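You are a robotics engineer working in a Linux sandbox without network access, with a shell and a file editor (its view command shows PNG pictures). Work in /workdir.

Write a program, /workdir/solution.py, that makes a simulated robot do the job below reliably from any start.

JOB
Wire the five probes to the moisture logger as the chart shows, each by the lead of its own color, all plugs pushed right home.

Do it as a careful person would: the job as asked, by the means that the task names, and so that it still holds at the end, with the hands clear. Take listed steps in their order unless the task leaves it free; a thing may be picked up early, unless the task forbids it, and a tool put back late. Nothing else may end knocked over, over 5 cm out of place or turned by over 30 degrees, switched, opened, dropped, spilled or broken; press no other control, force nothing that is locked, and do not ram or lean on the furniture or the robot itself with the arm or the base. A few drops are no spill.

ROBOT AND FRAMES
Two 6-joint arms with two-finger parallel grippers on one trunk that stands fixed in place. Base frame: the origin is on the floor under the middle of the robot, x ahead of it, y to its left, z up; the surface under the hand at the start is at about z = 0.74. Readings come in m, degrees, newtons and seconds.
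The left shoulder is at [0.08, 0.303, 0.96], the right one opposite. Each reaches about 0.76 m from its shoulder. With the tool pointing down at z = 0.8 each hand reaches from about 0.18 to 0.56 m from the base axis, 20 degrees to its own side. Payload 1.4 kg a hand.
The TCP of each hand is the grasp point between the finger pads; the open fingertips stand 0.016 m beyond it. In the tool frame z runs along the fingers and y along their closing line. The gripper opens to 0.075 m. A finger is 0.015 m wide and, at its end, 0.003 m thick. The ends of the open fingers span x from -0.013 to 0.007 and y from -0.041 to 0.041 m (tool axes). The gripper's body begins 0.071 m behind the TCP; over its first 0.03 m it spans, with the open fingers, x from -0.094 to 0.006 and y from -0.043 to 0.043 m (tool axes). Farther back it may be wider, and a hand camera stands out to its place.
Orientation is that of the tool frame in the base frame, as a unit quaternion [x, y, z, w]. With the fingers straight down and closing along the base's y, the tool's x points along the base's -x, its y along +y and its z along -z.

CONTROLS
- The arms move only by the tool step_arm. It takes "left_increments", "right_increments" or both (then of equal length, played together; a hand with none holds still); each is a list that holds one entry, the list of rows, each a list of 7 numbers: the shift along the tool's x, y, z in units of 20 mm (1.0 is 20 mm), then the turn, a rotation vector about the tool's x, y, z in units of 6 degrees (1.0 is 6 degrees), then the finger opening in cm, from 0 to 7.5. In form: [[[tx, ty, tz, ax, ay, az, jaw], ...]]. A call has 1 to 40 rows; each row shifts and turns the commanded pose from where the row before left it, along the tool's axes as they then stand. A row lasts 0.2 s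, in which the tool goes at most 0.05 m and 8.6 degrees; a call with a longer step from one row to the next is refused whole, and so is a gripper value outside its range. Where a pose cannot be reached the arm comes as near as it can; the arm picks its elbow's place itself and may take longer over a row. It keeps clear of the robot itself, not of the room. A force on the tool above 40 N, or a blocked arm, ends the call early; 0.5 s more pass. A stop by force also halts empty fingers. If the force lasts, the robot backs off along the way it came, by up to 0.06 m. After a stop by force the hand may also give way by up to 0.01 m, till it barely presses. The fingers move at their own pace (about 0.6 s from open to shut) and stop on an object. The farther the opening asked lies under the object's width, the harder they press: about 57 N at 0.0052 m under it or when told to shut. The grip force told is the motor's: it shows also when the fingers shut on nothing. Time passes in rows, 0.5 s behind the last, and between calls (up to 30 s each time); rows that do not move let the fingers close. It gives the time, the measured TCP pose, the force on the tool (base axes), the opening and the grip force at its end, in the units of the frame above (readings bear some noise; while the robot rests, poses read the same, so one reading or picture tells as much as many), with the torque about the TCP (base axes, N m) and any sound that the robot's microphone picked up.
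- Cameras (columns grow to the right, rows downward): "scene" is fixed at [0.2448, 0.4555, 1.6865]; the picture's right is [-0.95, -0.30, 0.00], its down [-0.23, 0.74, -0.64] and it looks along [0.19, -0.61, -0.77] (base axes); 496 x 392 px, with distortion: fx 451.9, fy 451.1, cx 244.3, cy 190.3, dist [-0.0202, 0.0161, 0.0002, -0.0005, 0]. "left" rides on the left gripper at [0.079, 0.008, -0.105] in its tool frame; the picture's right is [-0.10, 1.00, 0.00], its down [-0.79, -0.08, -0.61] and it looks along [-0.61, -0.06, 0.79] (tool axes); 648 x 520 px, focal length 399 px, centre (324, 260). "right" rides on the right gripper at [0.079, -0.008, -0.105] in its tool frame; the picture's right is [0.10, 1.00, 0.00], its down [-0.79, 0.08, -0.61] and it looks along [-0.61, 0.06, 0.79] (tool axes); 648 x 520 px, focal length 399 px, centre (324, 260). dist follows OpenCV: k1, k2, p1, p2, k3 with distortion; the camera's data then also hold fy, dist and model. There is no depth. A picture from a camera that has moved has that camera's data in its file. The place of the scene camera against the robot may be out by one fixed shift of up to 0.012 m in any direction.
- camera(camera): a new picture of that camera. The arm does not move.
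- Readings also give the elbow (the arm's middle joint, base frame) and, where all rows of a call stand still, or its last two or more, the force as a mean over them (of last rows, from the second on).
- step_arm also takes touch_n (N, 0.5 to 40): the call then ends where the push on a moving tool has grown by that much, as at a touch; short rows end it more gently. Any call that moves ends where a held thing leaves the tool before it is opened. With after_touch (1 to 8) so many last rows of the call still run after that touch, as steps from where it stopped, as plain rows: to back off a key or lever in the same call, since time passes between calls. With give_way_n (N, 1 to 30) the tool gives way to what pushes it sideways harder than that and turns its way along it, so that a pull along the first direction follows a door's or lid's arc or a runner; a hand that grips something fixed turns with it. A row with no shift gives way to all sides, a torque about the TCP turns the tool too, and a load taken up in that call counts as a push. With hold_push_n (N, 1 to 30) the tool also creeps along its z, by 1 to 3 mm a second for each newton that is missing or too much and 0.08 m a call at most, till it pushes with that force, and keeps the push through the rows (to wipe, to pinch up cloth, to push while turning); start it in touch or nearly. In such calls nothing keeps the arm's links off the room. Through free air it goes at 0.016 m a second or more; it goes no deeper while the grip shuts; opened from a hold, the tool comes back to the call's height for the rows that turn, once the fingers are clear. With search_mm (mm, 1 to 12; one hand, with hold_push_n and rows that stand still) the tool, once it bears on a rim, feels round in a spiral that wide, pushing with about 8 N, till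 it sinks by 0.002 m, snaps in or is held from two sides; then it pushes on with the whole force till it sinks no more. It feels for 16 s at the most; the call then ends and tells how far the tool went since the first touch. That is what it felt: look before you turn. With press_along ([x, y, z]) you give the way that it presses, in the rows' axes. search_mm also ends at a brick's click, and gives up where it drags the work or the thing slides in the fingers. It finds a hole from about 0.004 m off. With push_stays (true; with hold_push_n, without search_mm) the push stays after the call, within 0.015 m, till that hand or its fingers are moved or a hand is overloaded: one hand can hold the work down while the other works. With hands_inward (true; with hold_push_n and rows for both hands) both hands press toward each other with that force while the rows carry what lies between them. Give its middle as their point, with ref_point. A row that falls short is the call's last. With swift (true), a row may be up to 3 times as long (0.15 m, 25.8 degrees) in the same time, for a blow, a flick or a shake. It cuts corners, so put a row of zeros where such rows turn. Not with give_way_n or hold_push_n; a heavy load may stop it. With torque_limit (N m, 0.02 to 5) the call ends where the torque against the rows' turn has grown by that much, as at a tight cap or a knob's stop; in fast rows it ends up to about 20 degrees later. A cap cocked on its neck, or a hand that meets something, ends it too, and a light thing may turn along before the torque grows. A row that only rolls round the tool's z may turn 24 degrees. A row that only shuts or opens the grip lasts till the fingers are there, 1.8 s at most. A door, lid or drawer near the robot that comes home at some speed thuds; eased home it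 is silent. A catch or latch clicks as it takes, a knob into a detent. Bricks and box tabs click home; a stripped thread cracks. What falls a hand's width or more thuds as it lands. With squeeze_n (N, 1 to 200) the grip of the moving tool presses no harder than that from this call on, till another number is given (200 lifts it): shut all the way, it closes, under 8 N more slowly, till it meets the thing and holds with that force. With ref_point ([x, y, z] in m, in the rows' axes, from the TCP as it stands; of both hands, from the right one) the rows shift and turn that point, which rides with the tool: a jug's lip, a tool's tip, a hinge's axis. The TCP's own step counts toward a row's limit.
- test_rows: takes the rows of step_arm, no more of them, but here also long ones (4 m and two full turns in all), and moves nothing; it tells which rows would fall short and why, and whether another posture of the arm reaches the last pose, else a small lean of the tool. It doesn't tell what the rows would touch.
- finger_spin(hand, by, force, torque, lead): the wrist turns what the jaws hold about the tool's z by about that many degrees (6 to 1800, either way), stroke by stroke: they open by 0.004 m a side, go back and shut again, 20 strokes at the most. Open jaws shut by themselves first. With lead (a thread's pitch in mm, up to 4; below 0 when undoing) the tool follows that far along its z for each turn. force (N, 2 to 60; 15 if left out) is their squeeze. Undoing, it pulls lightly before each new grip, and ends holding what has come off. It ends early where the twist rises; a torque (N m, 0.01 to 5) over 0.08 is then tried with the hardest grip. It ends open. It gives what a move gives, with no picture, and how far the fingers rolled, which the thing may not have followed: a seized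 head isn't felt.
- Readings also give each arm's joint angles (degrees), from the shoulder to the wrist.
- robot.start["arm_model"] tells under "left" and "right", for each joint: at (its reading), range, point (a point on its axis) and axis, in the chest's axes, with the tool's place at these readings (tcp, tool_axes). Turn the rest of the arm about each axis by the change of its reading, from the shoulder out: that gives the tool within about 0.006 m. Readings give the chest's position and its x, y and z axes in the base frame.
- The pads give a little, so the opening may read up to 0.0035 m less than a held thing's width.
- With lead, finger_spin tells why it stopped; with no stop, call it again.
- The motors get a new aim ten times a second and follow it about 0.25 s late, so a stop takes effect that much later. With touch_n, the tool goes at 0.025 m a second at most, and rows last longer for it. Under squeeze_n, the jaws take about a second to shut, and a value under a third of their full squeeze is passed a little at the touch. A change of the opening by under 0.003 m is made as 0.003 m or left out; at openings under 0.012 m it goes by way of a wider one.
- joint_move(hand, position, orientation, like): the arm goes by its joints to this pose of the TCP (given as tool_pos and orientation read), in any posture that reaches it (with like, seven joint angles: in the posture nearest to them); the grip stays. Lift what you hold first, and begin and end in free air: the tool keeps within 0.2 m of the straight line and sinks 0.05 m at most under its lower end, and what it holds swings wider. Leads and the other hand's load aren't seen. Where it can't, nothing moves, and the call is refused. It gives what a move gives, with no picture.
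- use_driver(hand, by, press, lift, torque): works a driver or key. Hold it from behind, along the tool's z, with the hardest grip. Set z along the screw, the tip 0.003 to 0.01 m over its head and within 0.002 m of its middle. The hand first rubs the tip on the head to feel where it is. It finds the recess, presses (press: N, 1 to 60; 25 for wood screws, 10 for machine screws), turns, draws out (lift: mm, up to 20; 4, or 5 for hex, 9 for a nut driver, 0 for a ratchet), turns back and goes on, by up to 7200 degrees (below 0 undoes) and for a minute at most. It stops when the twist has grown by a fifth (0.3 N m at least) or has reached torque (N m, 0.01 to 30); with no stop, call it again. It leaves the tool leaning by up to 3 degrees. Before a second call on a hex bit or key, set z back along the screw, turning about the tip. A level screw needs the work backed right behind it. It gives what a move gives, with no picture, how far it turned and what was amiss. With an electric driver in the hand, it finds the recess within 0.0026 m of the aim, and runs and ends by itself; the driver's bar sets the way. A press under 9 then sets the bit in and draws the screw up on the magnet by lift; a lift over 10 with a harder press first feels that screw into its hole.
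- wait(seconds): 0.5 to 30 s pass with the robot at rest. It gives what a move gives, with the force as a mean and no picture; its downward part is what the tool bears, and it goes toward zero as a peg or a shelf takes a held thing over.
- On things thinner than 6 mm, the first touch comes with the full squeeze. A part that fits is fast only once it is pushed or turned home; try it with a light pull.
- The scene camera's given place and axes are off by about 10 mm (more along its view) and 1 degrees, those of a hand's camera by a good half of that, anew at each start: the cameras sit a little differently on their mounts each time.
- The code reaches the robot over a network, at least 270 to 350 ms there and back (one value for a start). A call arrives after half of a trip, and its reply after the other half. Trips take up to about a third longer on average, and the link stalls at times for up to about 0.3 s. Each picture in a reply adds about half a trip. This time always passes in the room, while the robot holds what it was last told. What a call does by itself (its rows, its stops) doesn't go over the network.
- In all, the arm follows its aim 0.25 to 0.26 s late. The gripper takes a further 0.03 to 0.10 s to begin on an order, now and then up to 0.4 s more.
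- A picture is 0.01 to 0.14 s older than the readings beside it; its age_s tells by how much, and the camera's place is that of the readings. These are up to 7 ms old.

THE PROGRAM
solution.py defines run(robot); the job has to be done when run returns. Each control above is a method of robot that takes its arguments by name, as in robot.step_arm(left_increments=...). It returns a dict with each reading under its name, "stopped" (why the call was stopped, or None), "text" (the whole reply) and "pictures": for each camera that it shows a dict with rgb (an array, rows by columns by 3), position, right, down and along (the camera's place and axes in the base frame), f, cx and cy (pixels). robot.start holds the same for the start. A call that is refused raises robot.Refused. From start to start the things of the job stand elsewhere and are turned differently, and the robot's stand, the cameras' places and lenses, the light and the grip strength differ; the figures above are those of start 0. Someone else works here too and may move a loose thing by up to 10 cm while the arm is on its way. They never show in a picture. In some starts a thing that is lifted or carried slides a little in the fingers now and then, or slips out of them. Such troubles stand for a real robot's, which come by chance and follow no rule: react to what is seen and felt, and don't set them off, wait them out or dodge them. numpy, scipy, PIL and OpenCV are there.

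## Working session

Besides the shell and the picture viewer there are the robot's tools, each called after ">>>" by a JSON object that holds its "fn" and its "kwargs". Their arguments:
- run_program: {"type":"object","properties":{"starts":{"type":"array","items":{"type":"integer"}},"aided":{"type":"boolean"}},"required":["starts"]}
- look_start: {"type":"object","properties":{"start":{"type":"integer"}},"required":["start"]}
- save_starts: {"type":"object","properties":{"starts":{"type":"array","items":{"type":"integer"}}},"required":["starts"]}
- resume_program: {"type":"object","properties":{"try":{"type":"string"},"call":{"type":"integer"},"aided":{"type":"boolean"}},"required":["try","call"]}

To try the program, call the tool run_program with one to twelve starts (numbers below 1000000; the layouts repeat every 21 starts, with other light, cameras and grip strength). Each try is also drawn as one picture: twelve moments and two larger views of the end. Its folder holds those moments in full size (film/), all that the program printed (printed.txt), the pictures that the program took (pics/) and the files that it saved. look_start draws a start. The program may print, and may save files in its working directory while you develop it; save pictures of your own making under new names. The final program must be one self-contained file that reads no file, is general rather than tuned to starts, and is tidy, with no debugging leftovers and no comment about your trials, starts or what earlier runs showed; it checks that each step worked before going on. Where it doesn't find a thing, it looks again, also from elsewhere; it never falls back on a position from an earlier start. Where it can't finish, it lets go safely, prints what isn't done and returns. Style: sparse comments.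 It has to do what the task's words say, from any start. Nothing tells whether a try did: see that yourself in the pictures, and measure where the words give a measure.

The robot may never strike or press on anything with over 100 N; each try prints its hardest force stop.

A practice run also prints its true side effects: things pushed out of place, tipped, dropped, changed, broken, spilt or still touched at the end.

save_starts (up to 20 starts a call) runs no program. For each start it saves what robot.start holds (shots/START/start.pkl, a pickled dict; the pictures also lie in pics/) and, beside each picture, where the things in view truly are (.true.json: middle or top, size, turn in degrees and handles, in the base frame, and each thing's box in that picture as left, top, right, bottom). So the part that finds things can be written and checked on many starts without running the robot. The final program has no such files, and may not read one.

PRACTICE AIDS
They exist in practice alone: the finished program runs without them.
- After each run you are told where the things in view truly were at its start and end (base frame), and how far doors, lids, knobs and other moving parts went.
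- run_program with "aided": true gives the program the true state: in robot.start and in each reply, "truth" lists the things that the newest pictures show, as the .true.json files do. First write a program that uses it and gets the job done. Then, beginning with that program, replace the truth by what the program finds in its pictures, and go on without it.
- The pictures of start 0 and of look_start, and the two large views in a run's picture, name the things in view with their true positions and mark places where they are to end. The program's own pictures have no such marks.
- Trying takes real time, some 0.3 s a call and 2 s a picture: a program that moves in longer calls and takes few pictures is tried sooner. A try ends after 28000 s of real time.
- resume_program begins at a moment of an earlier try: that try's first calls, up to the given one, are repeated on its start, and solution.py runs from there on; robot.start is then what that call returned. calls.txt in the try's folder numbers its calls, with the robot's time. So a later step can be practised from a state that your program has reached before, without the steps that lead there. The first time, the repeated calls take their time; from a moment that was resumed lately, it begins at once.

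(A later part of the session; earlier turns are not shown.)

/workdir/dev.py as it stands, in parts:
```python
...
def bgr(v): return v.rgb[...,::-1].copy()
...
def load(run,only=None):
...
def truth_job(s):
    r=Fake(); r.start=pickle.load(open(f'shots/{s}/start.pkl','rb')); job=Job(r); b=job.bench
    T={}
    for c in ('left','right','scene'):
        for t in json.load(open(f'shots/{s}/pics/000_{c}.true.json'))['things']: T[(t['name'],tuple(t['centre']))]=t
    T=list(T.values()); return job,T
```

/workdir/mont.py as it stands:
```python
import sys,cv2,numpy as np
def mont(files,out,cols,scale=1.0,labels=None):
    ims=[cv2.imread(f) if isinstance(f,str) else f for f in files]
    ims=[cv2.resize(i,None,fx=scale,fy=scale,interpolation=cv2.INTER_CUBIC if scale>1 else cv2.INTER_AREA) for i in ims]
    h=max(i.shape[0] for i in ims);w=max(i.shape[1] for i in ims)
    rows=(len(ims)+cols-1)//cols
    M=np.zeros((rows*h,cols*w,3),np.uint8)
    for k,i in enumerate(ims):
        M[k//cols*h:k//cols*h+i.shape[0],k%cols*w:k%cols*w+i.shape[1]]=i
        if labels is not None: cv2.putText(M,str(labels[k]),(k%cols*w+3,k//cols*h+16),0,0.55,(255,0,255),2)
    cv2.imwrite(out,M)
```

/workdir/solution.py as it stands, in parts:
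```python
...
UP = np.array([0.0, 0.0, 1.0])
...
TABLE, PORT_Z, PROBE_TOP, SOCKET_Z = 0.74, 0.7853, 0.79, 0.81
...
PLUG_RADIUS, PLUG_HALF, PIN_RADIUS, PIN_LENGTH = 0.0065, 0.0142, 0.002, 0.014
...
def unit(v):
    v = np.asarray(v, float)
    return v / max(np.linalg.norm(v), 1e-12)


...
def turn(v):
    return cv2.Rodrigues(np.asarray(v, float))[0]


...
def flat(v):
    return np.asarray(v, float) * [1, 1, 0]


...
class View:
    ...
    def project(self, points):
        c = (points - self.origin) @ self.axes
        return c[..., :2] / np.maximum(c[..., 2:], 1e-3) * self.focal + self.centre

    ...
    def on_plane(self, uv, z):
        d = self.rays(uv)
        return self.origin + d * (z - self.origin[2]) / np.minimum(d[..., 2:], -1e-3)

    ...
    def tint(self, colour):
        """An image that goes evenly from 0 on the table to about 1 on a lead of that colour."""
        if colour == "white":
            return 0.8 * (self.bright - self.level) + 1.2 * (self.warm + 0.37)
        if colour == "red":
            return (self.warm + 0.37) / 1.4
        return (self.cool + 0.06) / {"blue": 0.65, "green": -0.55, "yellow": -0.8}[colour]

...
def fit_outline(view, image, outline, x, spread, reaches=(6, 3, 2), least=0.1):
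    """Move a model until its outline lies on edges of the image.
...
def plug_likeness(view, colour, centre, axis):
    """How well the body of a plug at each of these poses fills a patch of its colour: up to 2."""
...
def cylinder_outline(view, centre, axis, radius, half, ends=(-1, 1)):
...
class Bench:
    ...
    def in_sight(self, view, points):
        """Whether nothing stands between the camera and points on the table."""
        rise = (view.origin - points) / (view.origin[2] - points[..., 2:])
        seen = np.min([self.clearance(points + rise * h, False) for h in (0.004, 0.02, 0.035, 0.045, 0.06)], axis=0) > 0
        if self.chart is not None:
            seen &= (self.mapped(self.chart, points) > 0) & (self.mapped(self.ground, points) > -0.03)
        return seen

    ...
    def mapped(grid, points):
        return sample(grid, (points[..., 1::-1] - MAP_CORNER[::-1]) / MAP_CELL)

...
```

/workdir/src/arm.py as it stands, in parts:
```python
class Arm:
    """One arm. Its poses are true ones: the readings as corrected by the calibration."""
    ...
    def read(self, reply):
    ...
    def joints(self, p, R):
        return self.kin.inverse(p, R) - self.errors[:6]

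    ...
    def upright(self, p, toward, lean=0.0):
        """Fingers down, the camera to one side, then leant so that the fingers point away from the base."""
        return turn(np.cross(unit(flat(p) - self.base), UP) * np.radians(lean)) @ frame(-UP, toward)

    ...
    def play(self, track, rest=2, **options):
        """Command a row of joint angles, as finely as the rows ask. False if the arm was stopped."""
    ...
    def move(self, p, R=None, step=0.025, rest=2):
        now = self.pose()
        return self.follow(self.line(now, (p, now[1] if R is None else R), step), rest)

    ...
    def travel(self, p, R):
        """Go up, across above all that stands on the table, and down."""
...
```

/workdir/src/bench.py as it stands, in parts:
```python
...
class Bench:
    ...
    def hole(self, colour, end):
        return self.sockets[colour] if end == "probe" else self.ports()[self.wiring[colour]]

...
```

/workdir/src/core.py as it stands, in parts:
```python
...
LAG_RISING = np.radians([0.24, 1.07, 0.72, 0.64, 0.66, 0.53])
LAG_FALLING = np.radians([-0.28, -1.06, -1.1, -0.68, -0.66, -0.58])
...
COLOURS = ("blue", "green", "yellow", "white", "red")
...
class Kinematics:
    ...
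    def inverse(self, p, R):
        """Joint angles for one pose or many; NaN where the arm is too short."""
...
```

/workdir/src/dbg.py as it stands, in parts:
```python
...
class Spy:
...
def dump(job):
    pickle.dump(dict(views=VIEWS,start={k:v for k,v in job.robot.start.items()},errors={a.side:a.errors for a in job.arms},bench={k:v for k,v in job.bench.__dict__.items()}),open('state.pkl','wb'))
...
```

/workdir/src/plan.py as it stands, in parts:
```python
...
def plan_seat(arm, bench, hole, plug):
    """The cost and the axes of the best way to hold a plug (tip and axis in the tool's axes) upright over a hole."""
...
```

View /workdir/runs/015_start0/film.png

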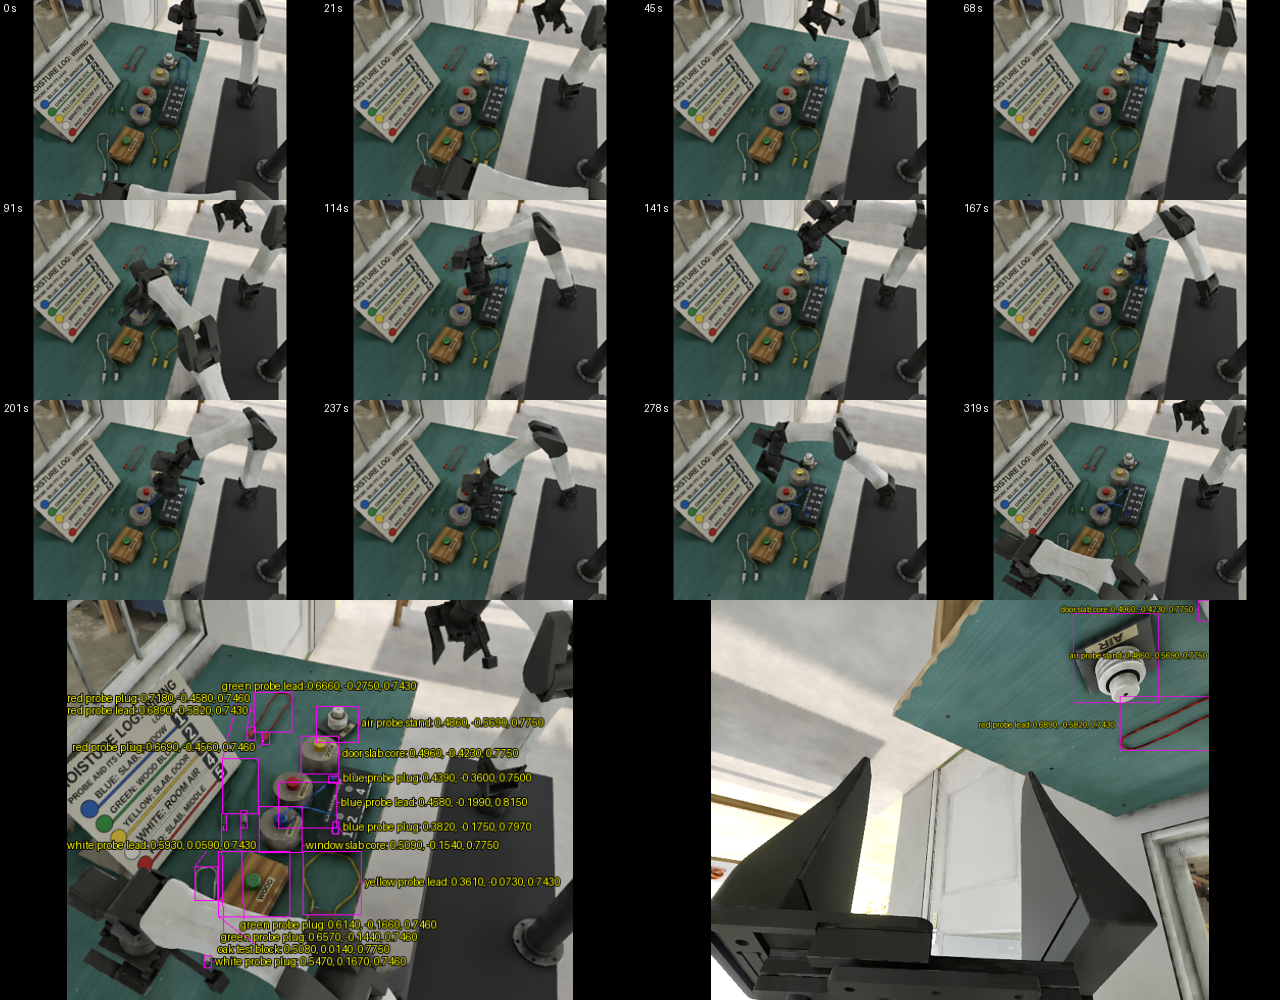

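```bash
cd /workdir; sed -n 78,82p runs/015_start16/calls.txt | cut -c1-400; grep -n search_mm runs/009_start4/solution.py | cut -c1-220; ls runs/009_start4; grep -n -i -E "search|felt|spiral|sank" runs/009_start4/*.txt | cut -c1-420 | head
```

```text
78 193.0 s camera
79 194.8 s step_arm
80 196.1 s step_arm
81 197.4 s step_arm
82 197.7 s camera
258:    A.play([A.aim]*3,hold_push_n=25,search_mm=5,press_along=down); hole(H)
calls.txt
film
film.png
log.txt
pics
printed.txt
solution.py
```

View /workdir/v/a.png

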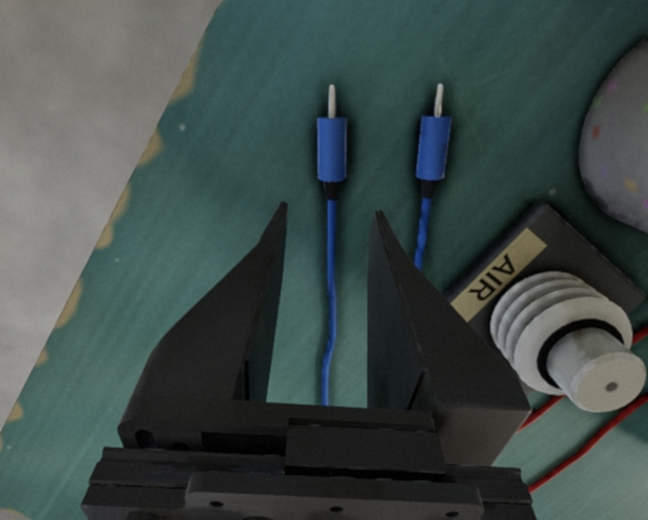

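```bash
cd /workdir; cat > t11.py <<'E'
from dev import *
job,V=load('015_start2'); v=V[-1]; b=job.bench
c=v.on_plane(np.array([332.,149]),TABLE+PLUG_RADIUS); print(c*1000,b.in_sight(v,c[None]),b.mapped(b.ground,c[None]),b.mapped(b.chart,c[None]))
ax=unit(v.on_plane(np.array([332.,100]),TABLE+PLUG_RADIUS)-c)
print(plug_likeness(v,'blue',c[None],ax[None]))
t=v.tint('blue'); np.set_printoptions(precision=2); print(t[149,308:358:2]); print(t[105:195:4,332])
def plug(x): return c+flat(x),turn(UP*x[2])@ax
x,good=fit_outline(v,np.clip(t,0.1,0.9),lambda x: cylinder_outline(v,*plug(x),PLUG_RADIUS,PLUG_HALF),np.zeros(3),np.array([0.003,0.003,0.15]),(3,2))
print(x*1000,good.astype(int),v.project(cylinder_outline(v,*plug(x),PLUG_RADIUS,PLUG_HALF)[0])[[0,1,14,15,19,27]])
E
python t11.py; sed -n 245,270p runs/009_start4/solution.py | cut -c1-200; tail -22 runs/009_start4/log.txt | cut -c1-330
```

```text
[ 347.8 -537.8  746.5] [ True] [0.1] [0.3]
[2.]
[ 0.08  0.09  0.11  0.15  0.59  0.71  0.92  0.98  0.94  0.93  0.94  0.95  0.96  0.97  0.96  0.96  0.95  0.96  0.66  0.46  0.23 -0.03 -0.02 -0.02 -0.01]
[0.01 0.02 0.   0.22 0.94 0.95 0.98 0.95 0.98 0.95 0.94 0.96 0.97 0.96 0.99 0.95 0.98 0.97 0.99 0.91 0.17 0.1  0.07]
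[-0.83 -1.25  1.66] [0 1 0 1 0 1 0 1 0 1 0 1 0 1 0 1 1 0 1 0 1 0 0 1 1 1 0 1 0 0 0 0] [[342.43 175.35]
 [316.03 175.55]
 [342.87 123.63]
 [315.14 123.89]
 [321.06 118.36]
 [333.91 118.14]]
        if len(out)>1:
            k=0.0464/norm(out[0]-out[1]); 
            if abs(k-1)>0.2:k=1
        else: k=1
        H=pic['position']+(out[0]-pic['position'])*k
        log('hole',H*1000,'k',round(k,3),'tip-hole',(A.p+A.R@T-H)*1000)
        return H
    H=hole(A.p+A.R@T)
    A.move(H+0.02*UP-R@T,R); H=hole(H)
    A.move(H+0.006*UP-R@T,R); H=hole(H)
    A.move(H+0.004*UP-R@T,R); H=hole(H)
    A.play(A.line(A.aim[0]-0.02*UP,A.aim[1],0.003),touch_n=3); hole(H)
    down=list(map(float,A.aim[1].T@-UP))
    A.play([A.aim]*3,hold_push_n=25,search_mm=5,press_along=down); hole(H)
    A.play([],3);A.look()
    A.grip(2.5); A.look()
    A.move(A.p+0.05*UP,A.R); A.look(); A.look('scene')
right t 43.7 p [ 372.6 -256.   829.5] lag [-1.5 -0.8 -6.3] F [ 1.  -1.2  2.9] open 0.0119 51.8 []
   off [-2.6  0.1 -1.2] [-0.  -0.   0.2  0.3 -0.2  0.1]
pic  [('blue p', [0.376, -0.261, 0.817], 1, -20.0), ('blue p', [0.433, -0.335, 0.747], 88, -145.0), ('moistu', [0.375, -0.218, 0.762], 0, -90.0)]
no ring
right t 45.7 p [ 373.3 -255.4  827.8] lag [-1.2 -1.7 -5.7] F [-0.3 -0.9  3. ] open 0.0119 51.3 []
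   off [-1.9  0.7 -0.9] [ 0.1  0.1 -0.1  0.5 -0.1  0.2]
pic  [('blue p', [0.376, -0.261, 0.816], 1, -20.0), ('blue p', [0.433, -0.335, 0.747], 88, -145.0), ('moistu', [0.375, -0.218, 0.762], 0, -90.0)]
no ring
right t 48.0 p [ 374.  -255.6  823.4] lag [ -1.9  -1.5 -21.3] F [-1.3 -0.8  1. ] open 0.0119 51.2 ["stopped in row 5 (right hand): the force on the tool changed by as much as was asked; the commanded pose now lies on the row's line, as far along as the tool got"]
pic  [('blue p', [0.377, -0.261, 0.811], 1, -20.0), ('blue p', [0.433, -0.335, 0.747], 88, -145.0), ('moistu', [0.375, -0.218, 0.762], 0, -90.0)]
hole [ 383.2 -255.6  786.6] k 0.983 tip-hole [-0.1  1.  -1.2]
right t 66.3 p [ 372.3 -253.9  822. ] lag [-0.2 -3.2  0.1] F [-3.1  0.9 10.6] open 0.0119 50.8 ['the right tool went since the first touch: [-0.0012, 0.0007, -0.0003]']
pic  [('blue p', [0.376, -0.26, 0.811], 2, -19.0), ('blue p', [0.433, -0.335, 0.747], 89, -145.0), ('moistu', [0.375, -0.218, 0.762], 0, -90.0)]
no ring
right t 68.5 p [ 372.3 -253.9  822. ] lag [-0.2 -3.2  0.1] F [-7.1 -2.4 11.6] open 0.0119 51.2 []
pic  [('blue p', [0.376, -0.26, 0.811], 2, -19.0), ('blue p', [0.433, -0.335, 0.747], 89, -145.0), ('moistu', [0.375, -0.218, 0.762], 0, -90.0)]
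right t 70.2 p [ 367.8 -254.4  811.5] lag [ 4.3 -2.7 10.6] F [-2.3 -1.5  5. ] open 0.0248 0.1 []
pic  [('blue p', [0.444, -0.325, 0.747], 90, -161.0), ('blue p', [0.427, -0.327, 0.747], 90, -168.0), ('moistu', [0.375, -0.218, 0.762], 0, -90.0)]
right t 72.4 p [ 362.2 -255.7  847.3] lag [ 9.  -1.6 21.6] F [ 0.6 -0.9 -3.6] open 0.0248 0.0 []
   off [ -5.6  -1.3 -14.2] [-0.   0.6  3.1 -3.7 -0.  -0. ]
pic  [('blue p', [0.444, -0.325, 0.747], 90, -161.0), ('blue p', [0.427, -0.327, 0.747], 90, -168.0), ('moistu', [0.375, -0.218, 0.762], 0, -90.0)]
pic  [('blue p', [0.444, -0.325, 0.747], 90, -161.0), ('blue p', [0.427, -0.327, 0.747], 90, -168.0), ('moistu', [0.375, -0.218, 0.762], 0, -90.0)]
```

```bash
cd /workdir; cat build.sh; cat > src/e20.py <<'E'


def run(robot):
    import pickle
    robot = Spy(robot)
    arm = Arm(robot, "right")
    rng = np.random.default_rng(1)
    data = []
    def note(tag, target):
        data.append((tag, target.copy(), arm.kin.inverse(*arm.aim), arm.q.copy()))
    arm.jaw = 1.2
    for p0, lean in (([0.38, -0.13, 0.93], 12), ([0.5, -0.42, 0.95], 20)):
        p0 = np.array(p0)
        R = arm.upright(p0, unit(arm.base - flat(p0)), lean)
        arm.travel(p0, R)
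        note('travel', arm.joints(p0, R))
        for k in range(3):
            arm.read(robot.wait(seconds=0.5)); note('wait', arm.joints(p0, R))
        for k in range(6):
            p = p0 + rng.uniform(-0.008, 0.008, 3)
            arm.move(p, R, 0.008, 1); note('move', arm.joints(p, R))
            arm.read(robot.wait(seconds=0.5)); note('wait', arm.joints(p, R))
        for rows in (1, 2):
            for k in range(5):
                p = p0 + rng.uniform(-0.008, 0.008, 3)
                t = arm.joints(p, R)
                seq = []
                for j, a in enumerate(np.linspace(1.35, 0.5, 8)):
                    seq += [t + a * (LAG_RISING if j % 2 else LAG_FALLING)] * rows
                arm.play(seq + [t + (LAG_RISING + LAG_FALLING) / 2], 1); note('dither%d' % rows, t)
        for k in range(2):
            t = arm.q.copy()
            for sign in (1, -1):
                arm.play([t + sign * 2.0 * LAG_RISING], 2); note('step%d' % sign, t)
                arm.read(robot.wait(seconds=1.0)); note('wait', t)
    pickle.dump(data, open('data.pkl', 'wb'))
E
cat src/core.py src/dbg.py src/view.py src/arm.py src/see.py src/bench.py src/plan.py src/e20.py > solution.py; : > param
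```

```text
#!/bin/bash
cd /workdir; cat src/core.py src/dbg.py src/view.py src/arm.py src/see.py src/bench.py src/plan.py src/job.py $@ > solution.py; python3 -c "import ast;ast.parse(open('solution.py').read())"
```

>>> {"fn": "run_program", "kwargs": {"starts": [16,3,0], "aided": true}}

```text
start 16: the program ran to its end; ended at 155 s after 68 calls; force stops 0; side effects: none; picture: runs/016_start16/film.png
truly, at the start (base frame, m): blue probe lead middle [0.397, -0.576, 0.743]; blue probe plug middle [0.357, -0.466, 0.746], turned 32.0 degrees; blue probe plug middle [0.4, -0.444, 0.746], turned 36.0 degrees; green probe lead middle [0.61, -0.34, 0.743]; green probe plug middle [0.587, -0.214, 0.746], turned 152.0 degrees; green probe plug middle [0.635, -0.215, 0.746], turned 169.0 degrees; yellow probe lead middle [0.383, -0.029, 0.743]; yellow probe plug middle [0.32, 0.058, 0.746], turned 17.0 degrees; yellow probe plug middle [0.367, 0.051, 0.747], turned -143.0 degrees; white probe lead middle [0.579, 0.152, 0.743]; white probe plug middle [0.488, 0.246, 0.746], turned -179.0 degrees; white probe plug middle [0.535, 0.255, 0.746], turned 178.0 degrees; red probe lead middle [0.613, -0.514, 0.743]; red probe plug middle [0.614, -0.387, 0.747], turned -120.0 degrees; red probe plug middle [0.661, -0.396, 0.746], turned 154.0 degrees; moisture logger middle [0.379, -0.223, 0.762], turned -94.0 degrees
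truly, at the end (base frame, m): blue probe lead middle [0.397, -0.576, 0.743]; blue probe plug middle [0.357, -0.466, 0.746], turned 32.0 degrees; blue probe plug middle [0.4, -0.444, 0.746], turned 36.0 degrees; green probe lead middle [0.61, -0.34, 0.743]; green probe plug middle [0.587, -0.214, 0.746], turned 152.0 degrees; green probe plug middle [0.635, -0.215, 0.746], turned 169.0 degrees; yellow probe lead middle [0.383, -0.029, 0.743]; yellow probe plug middle [0.32, 0.058, 0.746], turned 17.0 degrees; yellow probe plug middle [0.367, 0.051, 0.747], turned -143.0 degrees; white probe lead middle [0.579, 0.152, 0.743]; white probe plug middle [0.488, 0.246, 0.746], turned -179.0 degrees; white probe plug middle [0.535, 0.255, 0.746], turned 178.0 degrees; red probe lead middle [0.613, -0.514, 0.743]; red probe plug middle [0.614, -0.387, 0.747], turned -120.0 degrees; red probe plug middle [0.661, -0.396, 0.746], turned 154.0 degrees; door slab core middle [0.514, -0.382, 0.775], turned -93.0 degrees

start 3: the program ran to its end; ended at 158 s after 68 calls; force stops 0; side effects: none; picture: runs/016_start3/film.png
truly, at the start (base frame, m): blue probe lead middle [0.292, -0.562, 0.737]; blue probe plug middle [0.341, -0.443, 0.746], turned -35.0 degrees; blue probe plug middle [0.38, -0.471, 0.746], turned -35.0 degrees; green probe lead middle [0.662, -0.324, 0.743]; green probe plug middle [0.585, -0.222, 0.746], turned -171.0 degrees; green probe plug middle [0.628, -0.2, 0.746], turned -162.0 degrees; yellow probe lead middle [0.415, 0.11, 0.743]; yellow probe plug middle [0.435, 0.215, 0.746], turned 148.0 degrees; yellow probe plug middle [0.483, 0.219, 0.746], turned 9.0 degrees; white probe lead middle [0.697, -0.001, 0.743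]; white probe plug middle [0.625, 0.1, 0.746], turned -156.0 degrees; white probe plug middle [0.666, 0.126, 0.746], turned -154.0 degrees; red probe lead middle [0.618, -0.549, 0.743]; red probe plug middle [0.645, -0.425, 0.746], turned 14.0 degrees; red probe plug middle [0.689, -0.444, 0.746], turned 146.0 degrees; moisture logger middle [0.378, -0.22, 0.762], turned -89.0 degrees
truly, at the end (base frame, m): blue probe lead middle [0.292, -0.562, 0.737]; blue probe plug middle [0.341, -0.443, 0.746], turned -35.0 degrees; blue probe plug middle [0.38, -0.471, 0.746], turned -35.0 degrees; green probe lead middle [0.662, -0.324, 0.743]; green probe plug middle [0.585, -0.222, 0.746], turned -171.0 degrees; green probe plug middle [0.628, -0.2, 0.746], turned -162.0 degrees; yellow probe lead middle [0.415, 0.11, 0.743]; yellow probe plug middle [0.435, 0.215, 0.746], turned 148.0 degrees; yellow probe plug middle [0.483, 0.219, 0.746], turned 9.0 degrees; white probe lead middle [0.697, -0.001, 0.743]; white probe plug middle [0.625, 0.1, 0.746], turned -156.0 degrees; white probe plug middle [0.666, 0.126, 0.746], turned -154.0 degrees; red probe lead middle [0.618, -0.549, 0.743]; red probe plug middle [0.645, -0.425, 0.746], turned 14.0 degrees; red probe plug middle [0.689, -0.444, 0.746], turned 146.0 degrees; door slab core middle [0.504, -0.372, 0.775], turned -95.0 degrees

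start 0: the program ran to its end; ended at 158 s after 68 calls; force stops 0; side effects: none; picture: runs/016_start0/film.png
truly, at the start (base frame, m): blue probe lead middle [0.395, -0.561, 0.743]; blue probe plug middle [0.35, -0.442, 0.746], turned 19.0 degrees; blue probe plug middle [0.397, -0.433, 0.746], turned 34.0 degrees; green probe lead middle [0.666, -0.275, 0.743]; green probe plug middle [0.614, -0.166, 0.746], turned -161.0 degrees; green probe plug middle [0.657, -0.144, 0.746], turned -159.0 degrees; yellow probe lead middle [0.361, -0.073, 0.743]; yellow probe plug middle [0.328, 0.04, 0.746], turned 141.0 degrees; yellow probe plug middle [0.376, 0.043, 0.746], turned 10.0 degrees; white probe lead middle [0.593, 0.059, 0.743]; white probe plug middle [0.502, 0.153, 0.746], turned -171.0 degrees; white probe plug middle [0.547, 0.167, 0.746], turned -171.0 degrees; red probe lead middle [0.689, -0.582, 0.743]; red probe plug middle [0.669, -0.456, 0.746], turned 37.0 degrees; red probe plug middle [0.718, -0.458, 0.746], turned 168.0 degrees; moisture logger middle [0.379, -0.265, 0.762], turned -89.0 degrees
truly, at the end (base frame, m): blue probe lead middle [0.395, -0.561, 0.743]; blue probe plug middle [0.35, -0.442, 0.746], turned 19.0 degrees; blue probe plug middle [0.397, -0.433, 0.746], turned 34.0 degrees; green probe lead middle [0.666, -0.275, 0.743]; green probe plug middle [0.614, -0.166, 0.746], turned -161.0 degrees; green probe plug middle [0.657, -0.144, 0.746], turned -159.0 degrees; yellow probe lead middle [0.361, -0.073, 0.743]; yellow probe plug middle [0.328, 0.04, 0.746], turned 141.0 degrees; yellow probe plug middle [0.376, 0.043, 0.746], turned 10.0 degrees; white probe lead middle [0.593, 0.059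, 0.743]; white probe plug middle [0.502, 0.153, 0.746], turned -171.0 degrees; white probe plug middle [0.547, 0.167, 0.746], turned -171.0 degrees; red probe lead middle [0.689, -0.582, 0.743]; red probe plug middle [0.669, -0.456, 0.746], turned 37.0 degrees; red probe plug middle [0.718, -0.458, 0.746], turned 168.0 degrees; door slab core middle [0.496, -0.423, 0.775], turned -95.0 degrees
```

```bash
cd /workdir; cat > t12.py <<'E'
import pickle,numpy as np,sys
np.set_printoptions(precision=2,suppress=True,linewidth=200,formatter={'float':'{:5.2f}'.format})
for s in (16,):
    D=pickle.load(open(f'runs/016_start{s}/data.pkl','rb'))
    for tag,t,a,q in D[:34]:
        print(f'{tag:8}','err',np.degrees(q-t),'lag',np.degrees(a-q))
for s in (16,3,0):
    D=pickle.load(open(f'runs/016_start{s}/data.pkl','rb'))
    for half in (D[:34],D[34:]):
      for tag in ('move','dither1','dither2'):
        E=np.degrees([q-t for g,t,a,q in half if g==tag]); print(s,f'{tag:8}',E.mean(0),E.std(0))
E
python t12.py
```

```text
travel   err [-0.10  0.05  0.40 -0.42 -0.11 -0.05] lag [ 0.34  1.02  0.32 -0.26  0.72  0.57]
wait     err [-0.08  0.04  0.43 -0.44 -0.11 -0.03] lag [ 0.31  1.03  0.29 -0.24  0.71  0.55]
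wait     err [-0.07  0.03  0.49 -0.49 -0.10 -0.02] lag [ 0.31  1.04  0.23 -0.19  0.71  0.55]
wait     err [-0.07  0.01  0.53 -0.52 -0.10 -0.01] lag [ 0.30  1.06  0.19 -0.16  0.71  0.54]
move     err [-0.20 -0.18  0.34 -0.22  0.02 -0.05] lag [ 0.44  1.25 -1.44 -0.46  0.64  0.58]
wait     err [-0.23 -0.18  0.30 -0.32 -0.06  0.04] lag [ 0.47  1.25 -1.40 -0.36  0.71  0.49]
move     err [ 0.00 -0.10 -0.15 -0.31 -0.06  0.16] lag [-0.28  1.17 -0.95  0.95 -0.60 -0.74]
wait     err [-0.03 -0.06 -0.07 -0.20 -0.13  0.02] lag [-0.25  1.13 -1.03  0.84 -0.53 -0.60]
move     err [-0.07  0.20 -0.28  0.13  0.01 -0.04] lag [ 0.31 -1.26 -0.74  0.51  0.65  0.56]
wait     err [-0.07  0.18 -0.29  0.17  0.01 -0.03] lag [ 0.31 -1.24 -0.73  0.47  0.65  0.56]
move     err [-0.26  0.06  0.44 -0.11 -0.11 -0.07] lag [ 0.50 -1.12  0.28 -0.57  0.77  0.60]
wait     err [-0.26  0.07  0.43 -0.11 -0.10  0.04] lag [ 0.50 -1.13  0.29 -0.57  0.75  0.48]
move     err [ 0.17 -0.25  0.14 -0.06  0.10  0.09] lag [ 0.35  1.32 -1.24 -0.62  0.61 -0.67]
wait     err [ 0.16 -0.20  0.08 -0.04  0.11  0.19] lag [ 0.36  1.27 -1.18 -0.64  0.61 -0.77]
move     err [ 0.28  0.04  0.34 -0.19  0.15  0.19] lag [-0.56 -1.10  0.38  0.83 -0.81 -0.77]
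wait     err [ 0.23  0.07  0.32 -0.14 -0.12  0.06] lag [-0.51 -1.13  0.40  0.78 -0.54 -0.64]
dither1  err [-0.00  0.24  0.48 -0.55 -0.03 -0.18] lag [-0.02 -0.24 -0.67  0.53  0.03  0.15]
dither1  err [-0.09 -0.17  0.46 -0.51 -0.18 -0.15] lag [ 0.07  0.18 -0.65  0.49  0.17  0.12]
dither1  err [ 0.00 -0.34  0.30 -0.04 -0.06  0.05] lag [-0.03  0.35 -0.49  0.02  0.06 -0.08]
dither1  err [ 0.27  0.25 -0.11 -0.33  0.02  0.31] lag [-0.30 -0.24 -0.08  0.31 -0.02 -0.34]
dither1  err [ 0.24 -0.39 -0.39  0.59  0.00  0.17] lag [-0.26  0.40  0.20 -0.61 -0.00 -0.20]
dither2  err [-0.17 -0.08  0.02 -0.25 -0.04 -0.13] lag [ 0.15  0.09 -0.21  0.23  0.04  0.10]
dither2  err [-0.01  0.03 -0.08  0.22 -0.03 -0.19] lag [-0.01 -0.03 -0.11 -0.24  0.03  0.16]
dither2  err [-0.12 -0.11  0.45 -0.29 -0.01 -0.08] lag [ 0.10  0.12 -0.64  0.27  0.00  0.06]
dither2  err [ 0.22  0.18 -0.08 -0.05  0.06  0.15] lag [-0.25 -0.18 -0.11  0.03 -0.06 -0.17]
dither2  err [-0.28  0.13 -0.05 -0.02 -0.05 -0.35] lag [ 0.26 -0.12 -0.14  0.00  0.05  0.32]
step1    err [ 0.21  0.66  1.32  0.42  0.63  0.10] lag [ 0.27  1.48  0.12  0.86  0.69  0.96]
wait     err [ 0.21  0.62  1.42  0.36  0.63  0.10] lag [ 0.27  1.52  0.02  0.92  0.69  0.96]
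step-1   err [-0.24 -1.02 -0.73 -0.51 -0.61 -0.47] lag [-0.25 -1.12 -0.71 -0.77 -0.71 -0.59]
wait     err [-0.23 -0.98 -0.80 -0.59 -0.58 -0.46] lag [-0.26 -1.16 -0.64 -0.69 -0.74 -0.60]
step1    err [ 0.40  0.86  1.15  0.28  0.75  0.62] lag [ 0.08  1.28  0.29  1.00  0.57  0.44]
wait     err [ 0.40  0.82  1.27  0.20  0.75  0.62] lag [ 0.08  1.32  0.17  1.08  0.57  0.44]
step-1   err [-0.27 -1.16 -0.45 -0.59 -0.93 -0.68] lag [-0.22 -0.98 -0.99 -0.69 -0.40 -0.38]
wait     err [-0.26 -1.13 -0.55 -0.52 -0.92 -0.68] lag [-0.22 -1.01 -0.89 -0.76 -0.40 -0.39]
16 move     [-0.02 -0.04  0.14 -0.13  0.02  0.05] [ 0.19  0.15  0.27  0.14  0.09  0.10]
16 dither1  [ 0.09 -0.08  0.15 -0.17 -0.05  0.04] [ 0.15  0.28  0.34  0.42  0.07  0.19]
16 dither2  [-0.07  0.03  0.05 -0.08 -0.01 -0.12] [ 0.17  0.11  0.20  0.18  0.04  0.16]
16 move     [-0.01  0.13 -0.00  0.28 -0.07  0.01] [ 0.14  0.33  0.21  0.30  0.18  0.10]
16 dither1  [-0.03  0.12 -0.00 -0.29 -0.12  0.02] [ 0.16  0.57  0.30  0.32  0.12  0.26]
16 dither2  [ 0.11  0.14 -0.25  0.07 -0.13  0.04] [ 0.08  0.16  0.27  0.10  0.06  0.09]
3 move     [-0.13  0.10 -0.08  0.06 -0.05 -0.12] [ 0.11  0.08  0.15  0.12  0.11  0.24]
3 dither1  [ 0.01 -0.26  0.22 -0.13  0.07 -0.01] [ 0.13  0.27  0.44  0.25  0.07  0.18]
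3 dither2  [-0.12  0.13  0.10  0.00 -0.03 -0.11] [ 0.12  0.15  0.22  0.15  0.11  0.10]
3 move     [-0.01  0.05  0.17 -0.05 -0.02 -0.11] [ 0.07  0.33  0.30  0.29  0.07  0.11]
3 dither1  [-0.05 -0.12  0.36 -0.34 -0.05  0.02] [ 0.17  0.46  0.35  0.24  0.17  0.27]
3 dither2  [ 0.06  0.03  0.16 -0.04 -0.03 -0.06] [ 0.04  0.08  0.24  0.22  0.06  0.05]
0 move     [ 0.03  0.08 -0.05  0.04 -0.03 -0.06] [ 0.16  0.14  0.25  0.15  0.08  0.10]
0 dither1  [-0.01 -0.17  0.28 -0.11 -0.17 -0.12] [ 0.24  0.33  0.48  0.27  0.11  0.24]
0 dither2  [-0.06 -0.03  0.13 -0.03  0.04 -0.15] [ 0.15  0.07  0.14  0.10  0.06  0.10]
0 move     [-0.00 -0.00  0.33 -0.10 -0.06 -0.24] [ 0.14  0.31  0.24  0.26  0.16  0.10]
0 dither1  [ 0.08  0.17  0.21 -0.35  0.02 -0.08] [ 0.22  0.50  0.41  0.16  0.16  0.24]
0 dither2  [ 0.09  0.08  0.29 -0.22 -0.04 -0.14] [ 0.11  0.28  0.18  0.17  0.08  0.03]
```

```bash
cd /workdir; cat > t13.py <<'E'
from dev import *
ims=[];lab=[]
for s in (0,3,15,16,20):
    job,V=load(f'015_start{s}'); A=json.load(open(glob.glob(f'runs/015_start{s}/axis*.json')[0]))
    own=[v for v in V if v.n<=A['n']][-5:]
    for v in (own[0],own[2]):
        ims.append(bgr(v)[165:325,270:390]); lab.append(f"{s} {v.n} a={np.degrees(A['x'][0]):.0f}")
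mont(ims,'v/a.png',5,2.4,lab)
E
python t13.py
```

```text
(no output)
```

View /workdir/v/a.png

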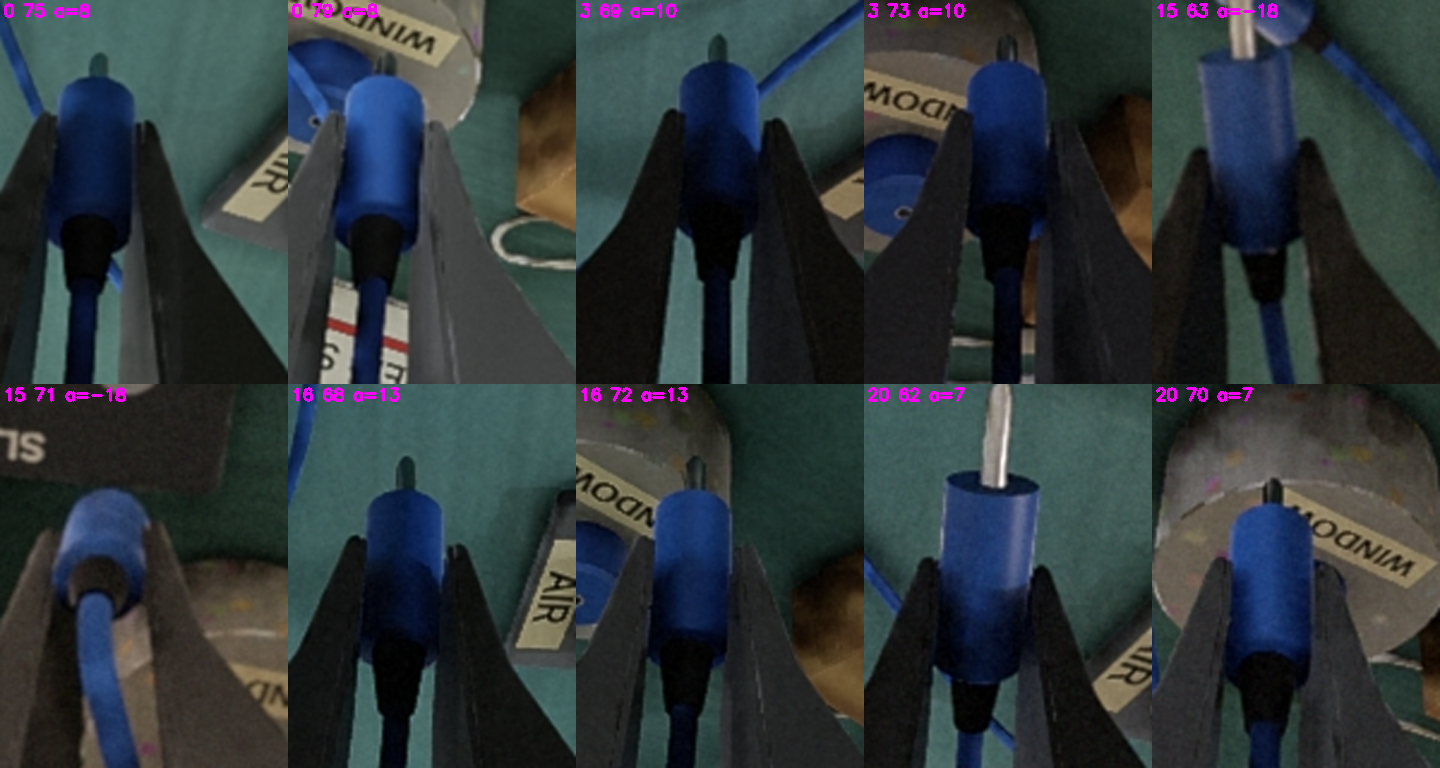

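```bash
cd /workdir; grep -h SPY runs/014_start15/log.txt runs/014_start2/log.txt runs/013_start*/log.txt | sed 's/array//g' | cut -c1-170; python - <<'E'
from dev import *
for s in range(21):
    job,T=truth_job(s)
    lg=[t for t in T if 'logger' in t['name']]
    if not lg: print(s,'no logger'); continue
    c=np.array(lg[0]['centre'])
    out=[]
    for col in COLOURS:
        P=[np.array(t['centre']) for t in T if t['name']==col+' probe plug']
        out.append(col[0]+' '+(' '.join('%3d,%3d'%tuple((p-c)[:2]*100) for p in P[:1]) or '   ?   '))
    print(s,'%.2f %5.2f %4d'%(c[0],c[1],lg[0]['yaw']),' | '.join(out))
E
```

```text
0 0.38 -0.27  -89 b  -2,-17 | g  23,  9 | y  -5, 30 | w  12, 41 | r  29,-19
1 no logger
2 0.39 -0.27  -91 b  -2,-26 | g  21,  1 | y  -1, 30 | w  20, 29 | r  24,-19
3 0.38 -0.22  -89 b  -3,-22 | g  20,  0 | y   5, 43 | w  24, 32 | r  26,-20
4 0.38 -0.22  -90 b  -2,-20 | g  22,  8 | y  -1, 44 | w  22, 33 | r  22,-21
5 no logger
6 0.43 -0.22  -89 b  -3,-17 | g  20, 11 | y  -3, 39 | w  12, 48 | r  20,-26
7 0.38 -0.23  -88 b  -4,-23 | g  27,  0 | y  -5, 32 | w  10, 42 | r  26,-16
8 0.38 -0.21  -95 b  -3,-20 | g  22,  0 | y  -1, 36 | w  23, 34 | r  23,-24
9 0.38 -0.23  -88 b  -3,-20 | g  22,  3 | y  -5, 27 | w  33, 30 | r  20,-20
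10 0.38 -0.26  -87 b  -2,-22 | g  22, 12 | y  -1, 39 | w  22, 46 | r  27,-17
11 0.38 -0.22  -90 b  -4,-18 | g  28, -2 | y   2, 39 | w  27, 31 | r  26,-22
12 0.44 -0.21  -89 b  -1,-23 | g  22,  0 | y  -1, 40 | w  18, 46 | r  22,-18
13 0.38 -0.22  -90 b  -5,-22 | g  22,  8 | y   5, 40 | w  27, 41 | r  18,-25
14 0.42 -0.22  -90 b  -4,-22 | g  23,  7 | y  -2, 34 | w  16, 46 | r  21,-26
15 no logger
16 0.38 -0.22  -94 b  -2,-24 | g  20,  0 | y  -5, 28 | w  10, 46 | r  23,-16
17 0.38  0.29  -87 b  -4,-18 | g  23, 10 | y  -5, 36 | w  14, 46 | r  21,-25
18 0.38 -0.23  -89 b  -3,-16 | g  23, 15 | y  -4, 36 | w    ?    | r  22,-22
19 0.38 -0.23  -88 b  -3,-22 | g  22, 14 | y  -3, 33 | w  10, 46 | r  25,-20
20 0.38 -0.22  -91 b  -6,-20 | g  22, -4 | y  -1, 31 | w  15, 45 | r  21,-26
```

```bash
cd /workdir; cat > t13.py <<'E'
from dev import *
job,V=load('015_start16',(78,86))
f=sorted(glob.glob('runs/015_start16/film/*.png')); print(f)
ims=[bgr(v) for v in V]+[cv2.resize(cv2.imread(f[8])[60:300,120:420],(648,520),interpolation=cv2.INTER_CUBIC)]
mont(ims,'v/a.png',3,0.8)
for v in V: print([(t['name'],t['centre']) for t in v.truth if 'blue' in t['name'] or 'logger' in t['name']])
E
python t13.py
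```

```text
['runs/015_start16/film/00_0s.png', 'runs/015_start16/film/01_21s.png', 'runs/015_start16/film/02_36s.png', 'runs/015_start16/film/03_61s.png', 'runs/015_start16/film/04_84s.png', 'runs/015_start16/film/05_98s.png', 'runs/015_start16/film/06_130s.png', 'runs/015_start16/film/07_148s.png', 'runs/015_start16/film/08_179s.png', 'runs/015_start16/film/09_210s.png', 'runs/015_start16/film/10_235s.png', 'runs/015_start16/film/11_267s.png']
[('blue probe lead', [0.482, -0.151, 0.814]), ('blue probe plug', [0.437, -0.287, 0.75]), ('blue probe plug', [0.384, -0.124, 0.835]), ('moisture logger', [0.379, -0.223, 0.762])]
[('blue probe lead', [0.492, -0.151, 0.802]), ('blue probe plug', [0.44, -0.279, 0.75]), ('blue probe plug', [0.396, -0.137, 0.814]), ('moisture logger', [0.379, -0.223, 0.762])]
```

View /workdir/v/a.png

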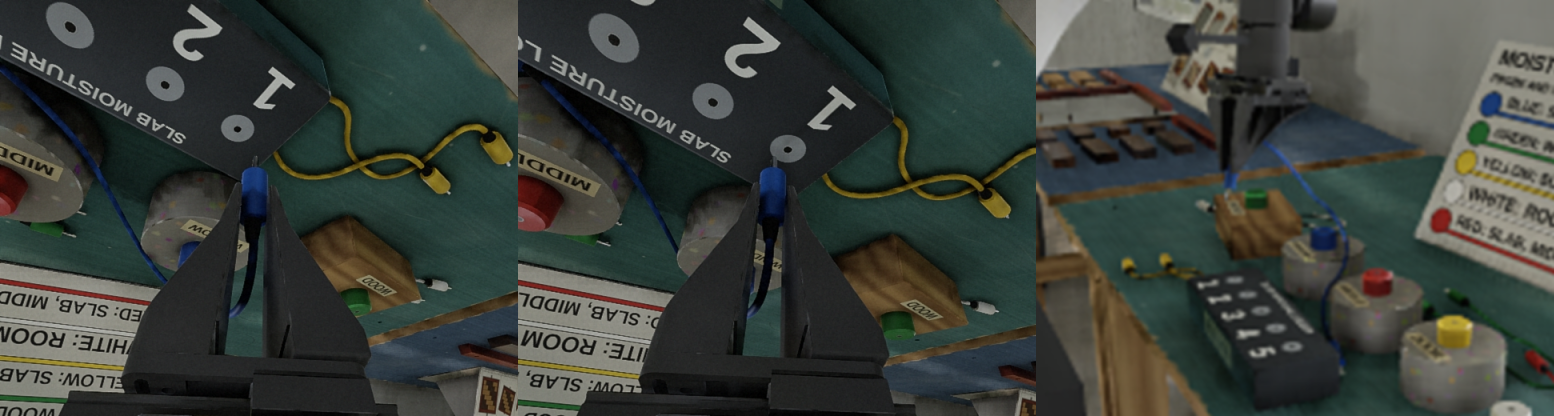

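```bash
cd /workdir; cat > t13.py <<'E'
from dev import *
np.set_printoptions(precision=2)
for s in (16,3,0,20):
    job,V=load(f'015_start{s}'); A=json.load(open(glob.glob(f'runs/015_start{s}/axis*.json')[0]))
    own=[v for v in V if v.n>A['n']][:4]; arm=own[0].arm; hole=job.bench.hole('blue','port')
    R=plan_seat(arm,job.bench,hole,own[0].held)[1]
    for v,h in zip(own,(0.025,0.009,0.005,0)):
        print(s,v.n,np.degrees(v.q),np.degrees(v.q-arm.joints(hole+h*UP-R@v.held[0],R)))
print(np.degrees(arm.kin.range).T)
E
python t13.py
```

```text
16 78 [ 28.95  20.75 107.85  35.86  88.74  -7.23] [ 0.39 -0.07 -0.04  0.56 -1.66  0.3 ]
16 82 [ 28.63  22.76 109.12  32.04  90.89  -7.8 ] [ 0.07  0.31 -0.5   0.12  0.49 -0.27]
16 86 [ 27.73  23.38 109.38  31.45  91.65  -8.55] [-0.84  0.49 -0.65  0.37  1.25 -1.02]
16 89 [ 28.43  23.86 109.66  31.05  87.94  -7.77] [-0.13  0.4  -0.85  1.01 -2.46 -0.23]
3 79 [ 26.46  24.94 102.77  43.56  88.16   1.98] [ 0.07  0.21 -0.17  0.37  0.11 -0.08]
3 83 [ 26.56  26.99 103.77  40.1   87.97   2.13] [ 0.17  0.75 -0.93  0.18 -0.08  0.07]
3 87 [ 26.74  27.75 103.68  39.43  88.06   2.26] [ 0.35  1.1  -1.42  0.32  0.    0.2 ]
3 90 [ 26.49  28.03 103.9   39.02  88.25   2.06] [ 0.1   0.85 -1.68  0.92  0.2  -0.  ]
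0 85 [ 20.83  21.06 108.81  39.89  89.76   5.23] [-0.25  0.38  0.02  0.17  0.26 -0.28]
0 89 [ 21.13  23.25 109.78  36.59  89.41   5.87] [ 0.04  0.94 -0.77  0.25 -0.09  0.36]
0 93 [ 21.44  23.42 109.76  36.31  89.73   5.68] [ 0.36  0.68 -1.18  0.8   0.23  0.17]
0 96 [ 21.16  24.37 110.63  34.74  89.41   5.55] [ 0.08  1.06 -0.81  0.28 -0.08  0.03]
20 76 [27.15 29.09 96.4  48.62 88.25 -4.86] [ 0.09  0.09  0.1   0.21 -0.13  0.29]
20 80 [27.18 31.16 97.24 45.24 88.37 -5.15] [ 0.12  0.75 -0.82  0.   -0.01  0.  ]
20 82 [27.24 31.79 96.94 44.88 88.38 -4.85] [ 0.18  1.   -1.52  0.42  0.    0.3 ]
20 86 [27.13 32.46 98.67 42.74 88.48 -4.94] [ 0.07  1.19 -0.29 -0.74  0.1   0.21]
[[-148.  -88.    2.  -88.    2. -118.]
 [ 173.  118.  175.   88.  178.  118.]]
```

```bash
cd /workdir; cat > solution.py <<'E'
def run(robot):
    def show(r): print({k[6:]:r[k] for k in r if k.startswith('right_') and 'elbow' not in k})
    show(robot.start); print(list(robot.start))
    show(robot.wait(seconds=2))
    robot.camera(camera='scene')
    show(robot.step_arm(right_increments=[[[0,0,0,0,0,0,2.5]]*6]))
    robot.camera(camera='scene')
E
```

```text
(no output)
```

>>> {"fn": "resume_program", "kwargs": {"try": "runs/015_start16", "call": 84, "aided": true}}

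```text
start 16: the program ran to its end; ended at 207 s after 4 calls; force stops 0; side effects: none; picture: runs/017_start16/film.png
truly, at the start (base frame, m): blue probe lead middle [0.397, -0.576, 0.743]; blue probe plug middle [0.357, -0.466, 0.746], turned 32.0 degrees; blue probe plug middle [0.4, -0.444, 0.746], turned 36.0 degrees; green probe lead middle [0.61, -0.34, 0.743]; green probe plug middle [0.587, -0.214, 0.746], turned 152.0 degrees; green probe plug middle [0.635, -0.215, 0.746], turned 169.0 degrees; yellow probe lead middle [0.383, -0.029, 0.743]; yellow probe plug middle [0.32, 0.058, 0.746], turned 17.0 degrees; yellow probe plug middle [0.367, 0.051, 0.747], turned -143.0 degrees; white probe lead middle [0.579, 0.152, 0.743]; white probe plug middle [0.488, 0.246, 0.746], turned -179.0 degrees; white probe plug middle [0.535, 0.255, 0.746], turned 178.0 degrees; red probe lead middle [0.613, -0.514, 0.743]; red probe plug middle [0.614, -0.387, 0.747], turned -120.0 degrees; red probe plug middle [0.661, -0.396, 0.746], turned 154.0 degrees; moisture logger middle [0.379, -0.223, 0.762], turned -94.0 degrees
truly, at the end (base frame, m): blue probe lead middle [0.505, -0.162, 0.774]; blue probe plug middle [0.439, -0.271, 0.748], turned 152.0 degrees; blue probe plug middle [0.379, -0.142, 0.795], turned 57.0 degrees; green probe lead middle [0.61, -0.34, 0.743]; green probe plug middle [0.587, -0.214, 0.746], turned 152.0 degrees; green probe plug middle [0.635, -0.215, 0.746], turned 169.0 degrees; yellow probe lead middle [0.383, -0.029, 0.743]; yellow probe plug middle [0.32, 0.058, 0.746], turned 17.0 degrees; yellow probe plug middle [0.367, 0.051, 0.747], turned -143.0 degrees; white probe lead middle [0.579, 0.152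, 0.743]; white probe plug middle [0.488, 0.246, 0.746], turned -179.0 degrees; white probe plug middle [0.535, 0.255, 0.746], turned 178.0 degrees; red probe lead middle [0.613, -0.514, 0.743]; red probe plug middle [0.614, -0.387, 0.747], turned -120.0 degrees; red probe plug middle [0.661, -0.396, 0.746], turned 154.0 degrees; moisture logger middle [0.379, -0.223, 0.762], turned -94.0 degrees
{'tool_pos': [0.3857, -0.1274, 0.8371], 'orientation': [-0.312, 0.94, 0.033, 0.134], 'ft_force': [-1.9, 4.7, 3.2], 'ft_torque': [-0.13, 0.12, 0.01], 'opening': 0.0118, 'finger_force': 59.2, 'joint angles': [28.4, 23.3, 0.0, 109.5, 31.4, 89.0, -8.2]}
['stopped', 'text', 't', 'left_tool_pos', 'left_orientation', 'left_ft_force', 'left_ft_torque', 'left_opening', 'left_finger_force', 'left_joint angles', 'left_elbow', 'right_tool_pos', 'right_orientation', 'right_ft_force', 'right_ft_torque', 'right_opening', 'right_finger_force', 'right_joint angles', 'right_elbow', "right joints allow a turn about the tool's z of", 'chest position', 'chest axes', 'truth', 'pictures', 'arm_model']
{'tool_pos': [0.3864, -0.1292, 0.8365], 'orientation': [-0.315, 0.939, 0.029, 0.134], 'ft_force': [-3.9, 2.9, 1.3], 'mean force': [-3.67, 3.26, 2.46], 'ft_torque': [0.01, 0.09, 0.02], 'opening': 0.0118, 'finger_force': 59.2, 'joint angles': [28.4, 23.4, 0.0, 109.5, 31.4, 89.4, -8.5]}
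{'tool_pos': [0.3946, -0.1447, 0.8369], 'orientation': [-0.301, 0.943, -0.001, 0.139], 'ft_force': [-0.6, 0.1, 2.6], 'mean force': [-1.39, 0.68, 2.4], 'ft_torque': [0.02, 0.09, -0.02], 'opening': 0.025, 'finger_force': 0.1, 'joint angles': [27.2, 23.4, 0.0, 109.5, 31.2, 92.7, -8.6]}
```

```bash
cd /workdir; ls runs/017_start16/pics | tail -8; python - <<'E'
from mont import mont
import cv2,glob
f=sorted(glob.glob('runs/017_start16/pics/*scene.png'))[-2:]
mont([cv2.imread(x)[90:260,170:370] for x in f],'v/a.png',2,3.6)
E
```

```text
110_scene.json
110_scene.png
112_scene.json
112_scene.png
```

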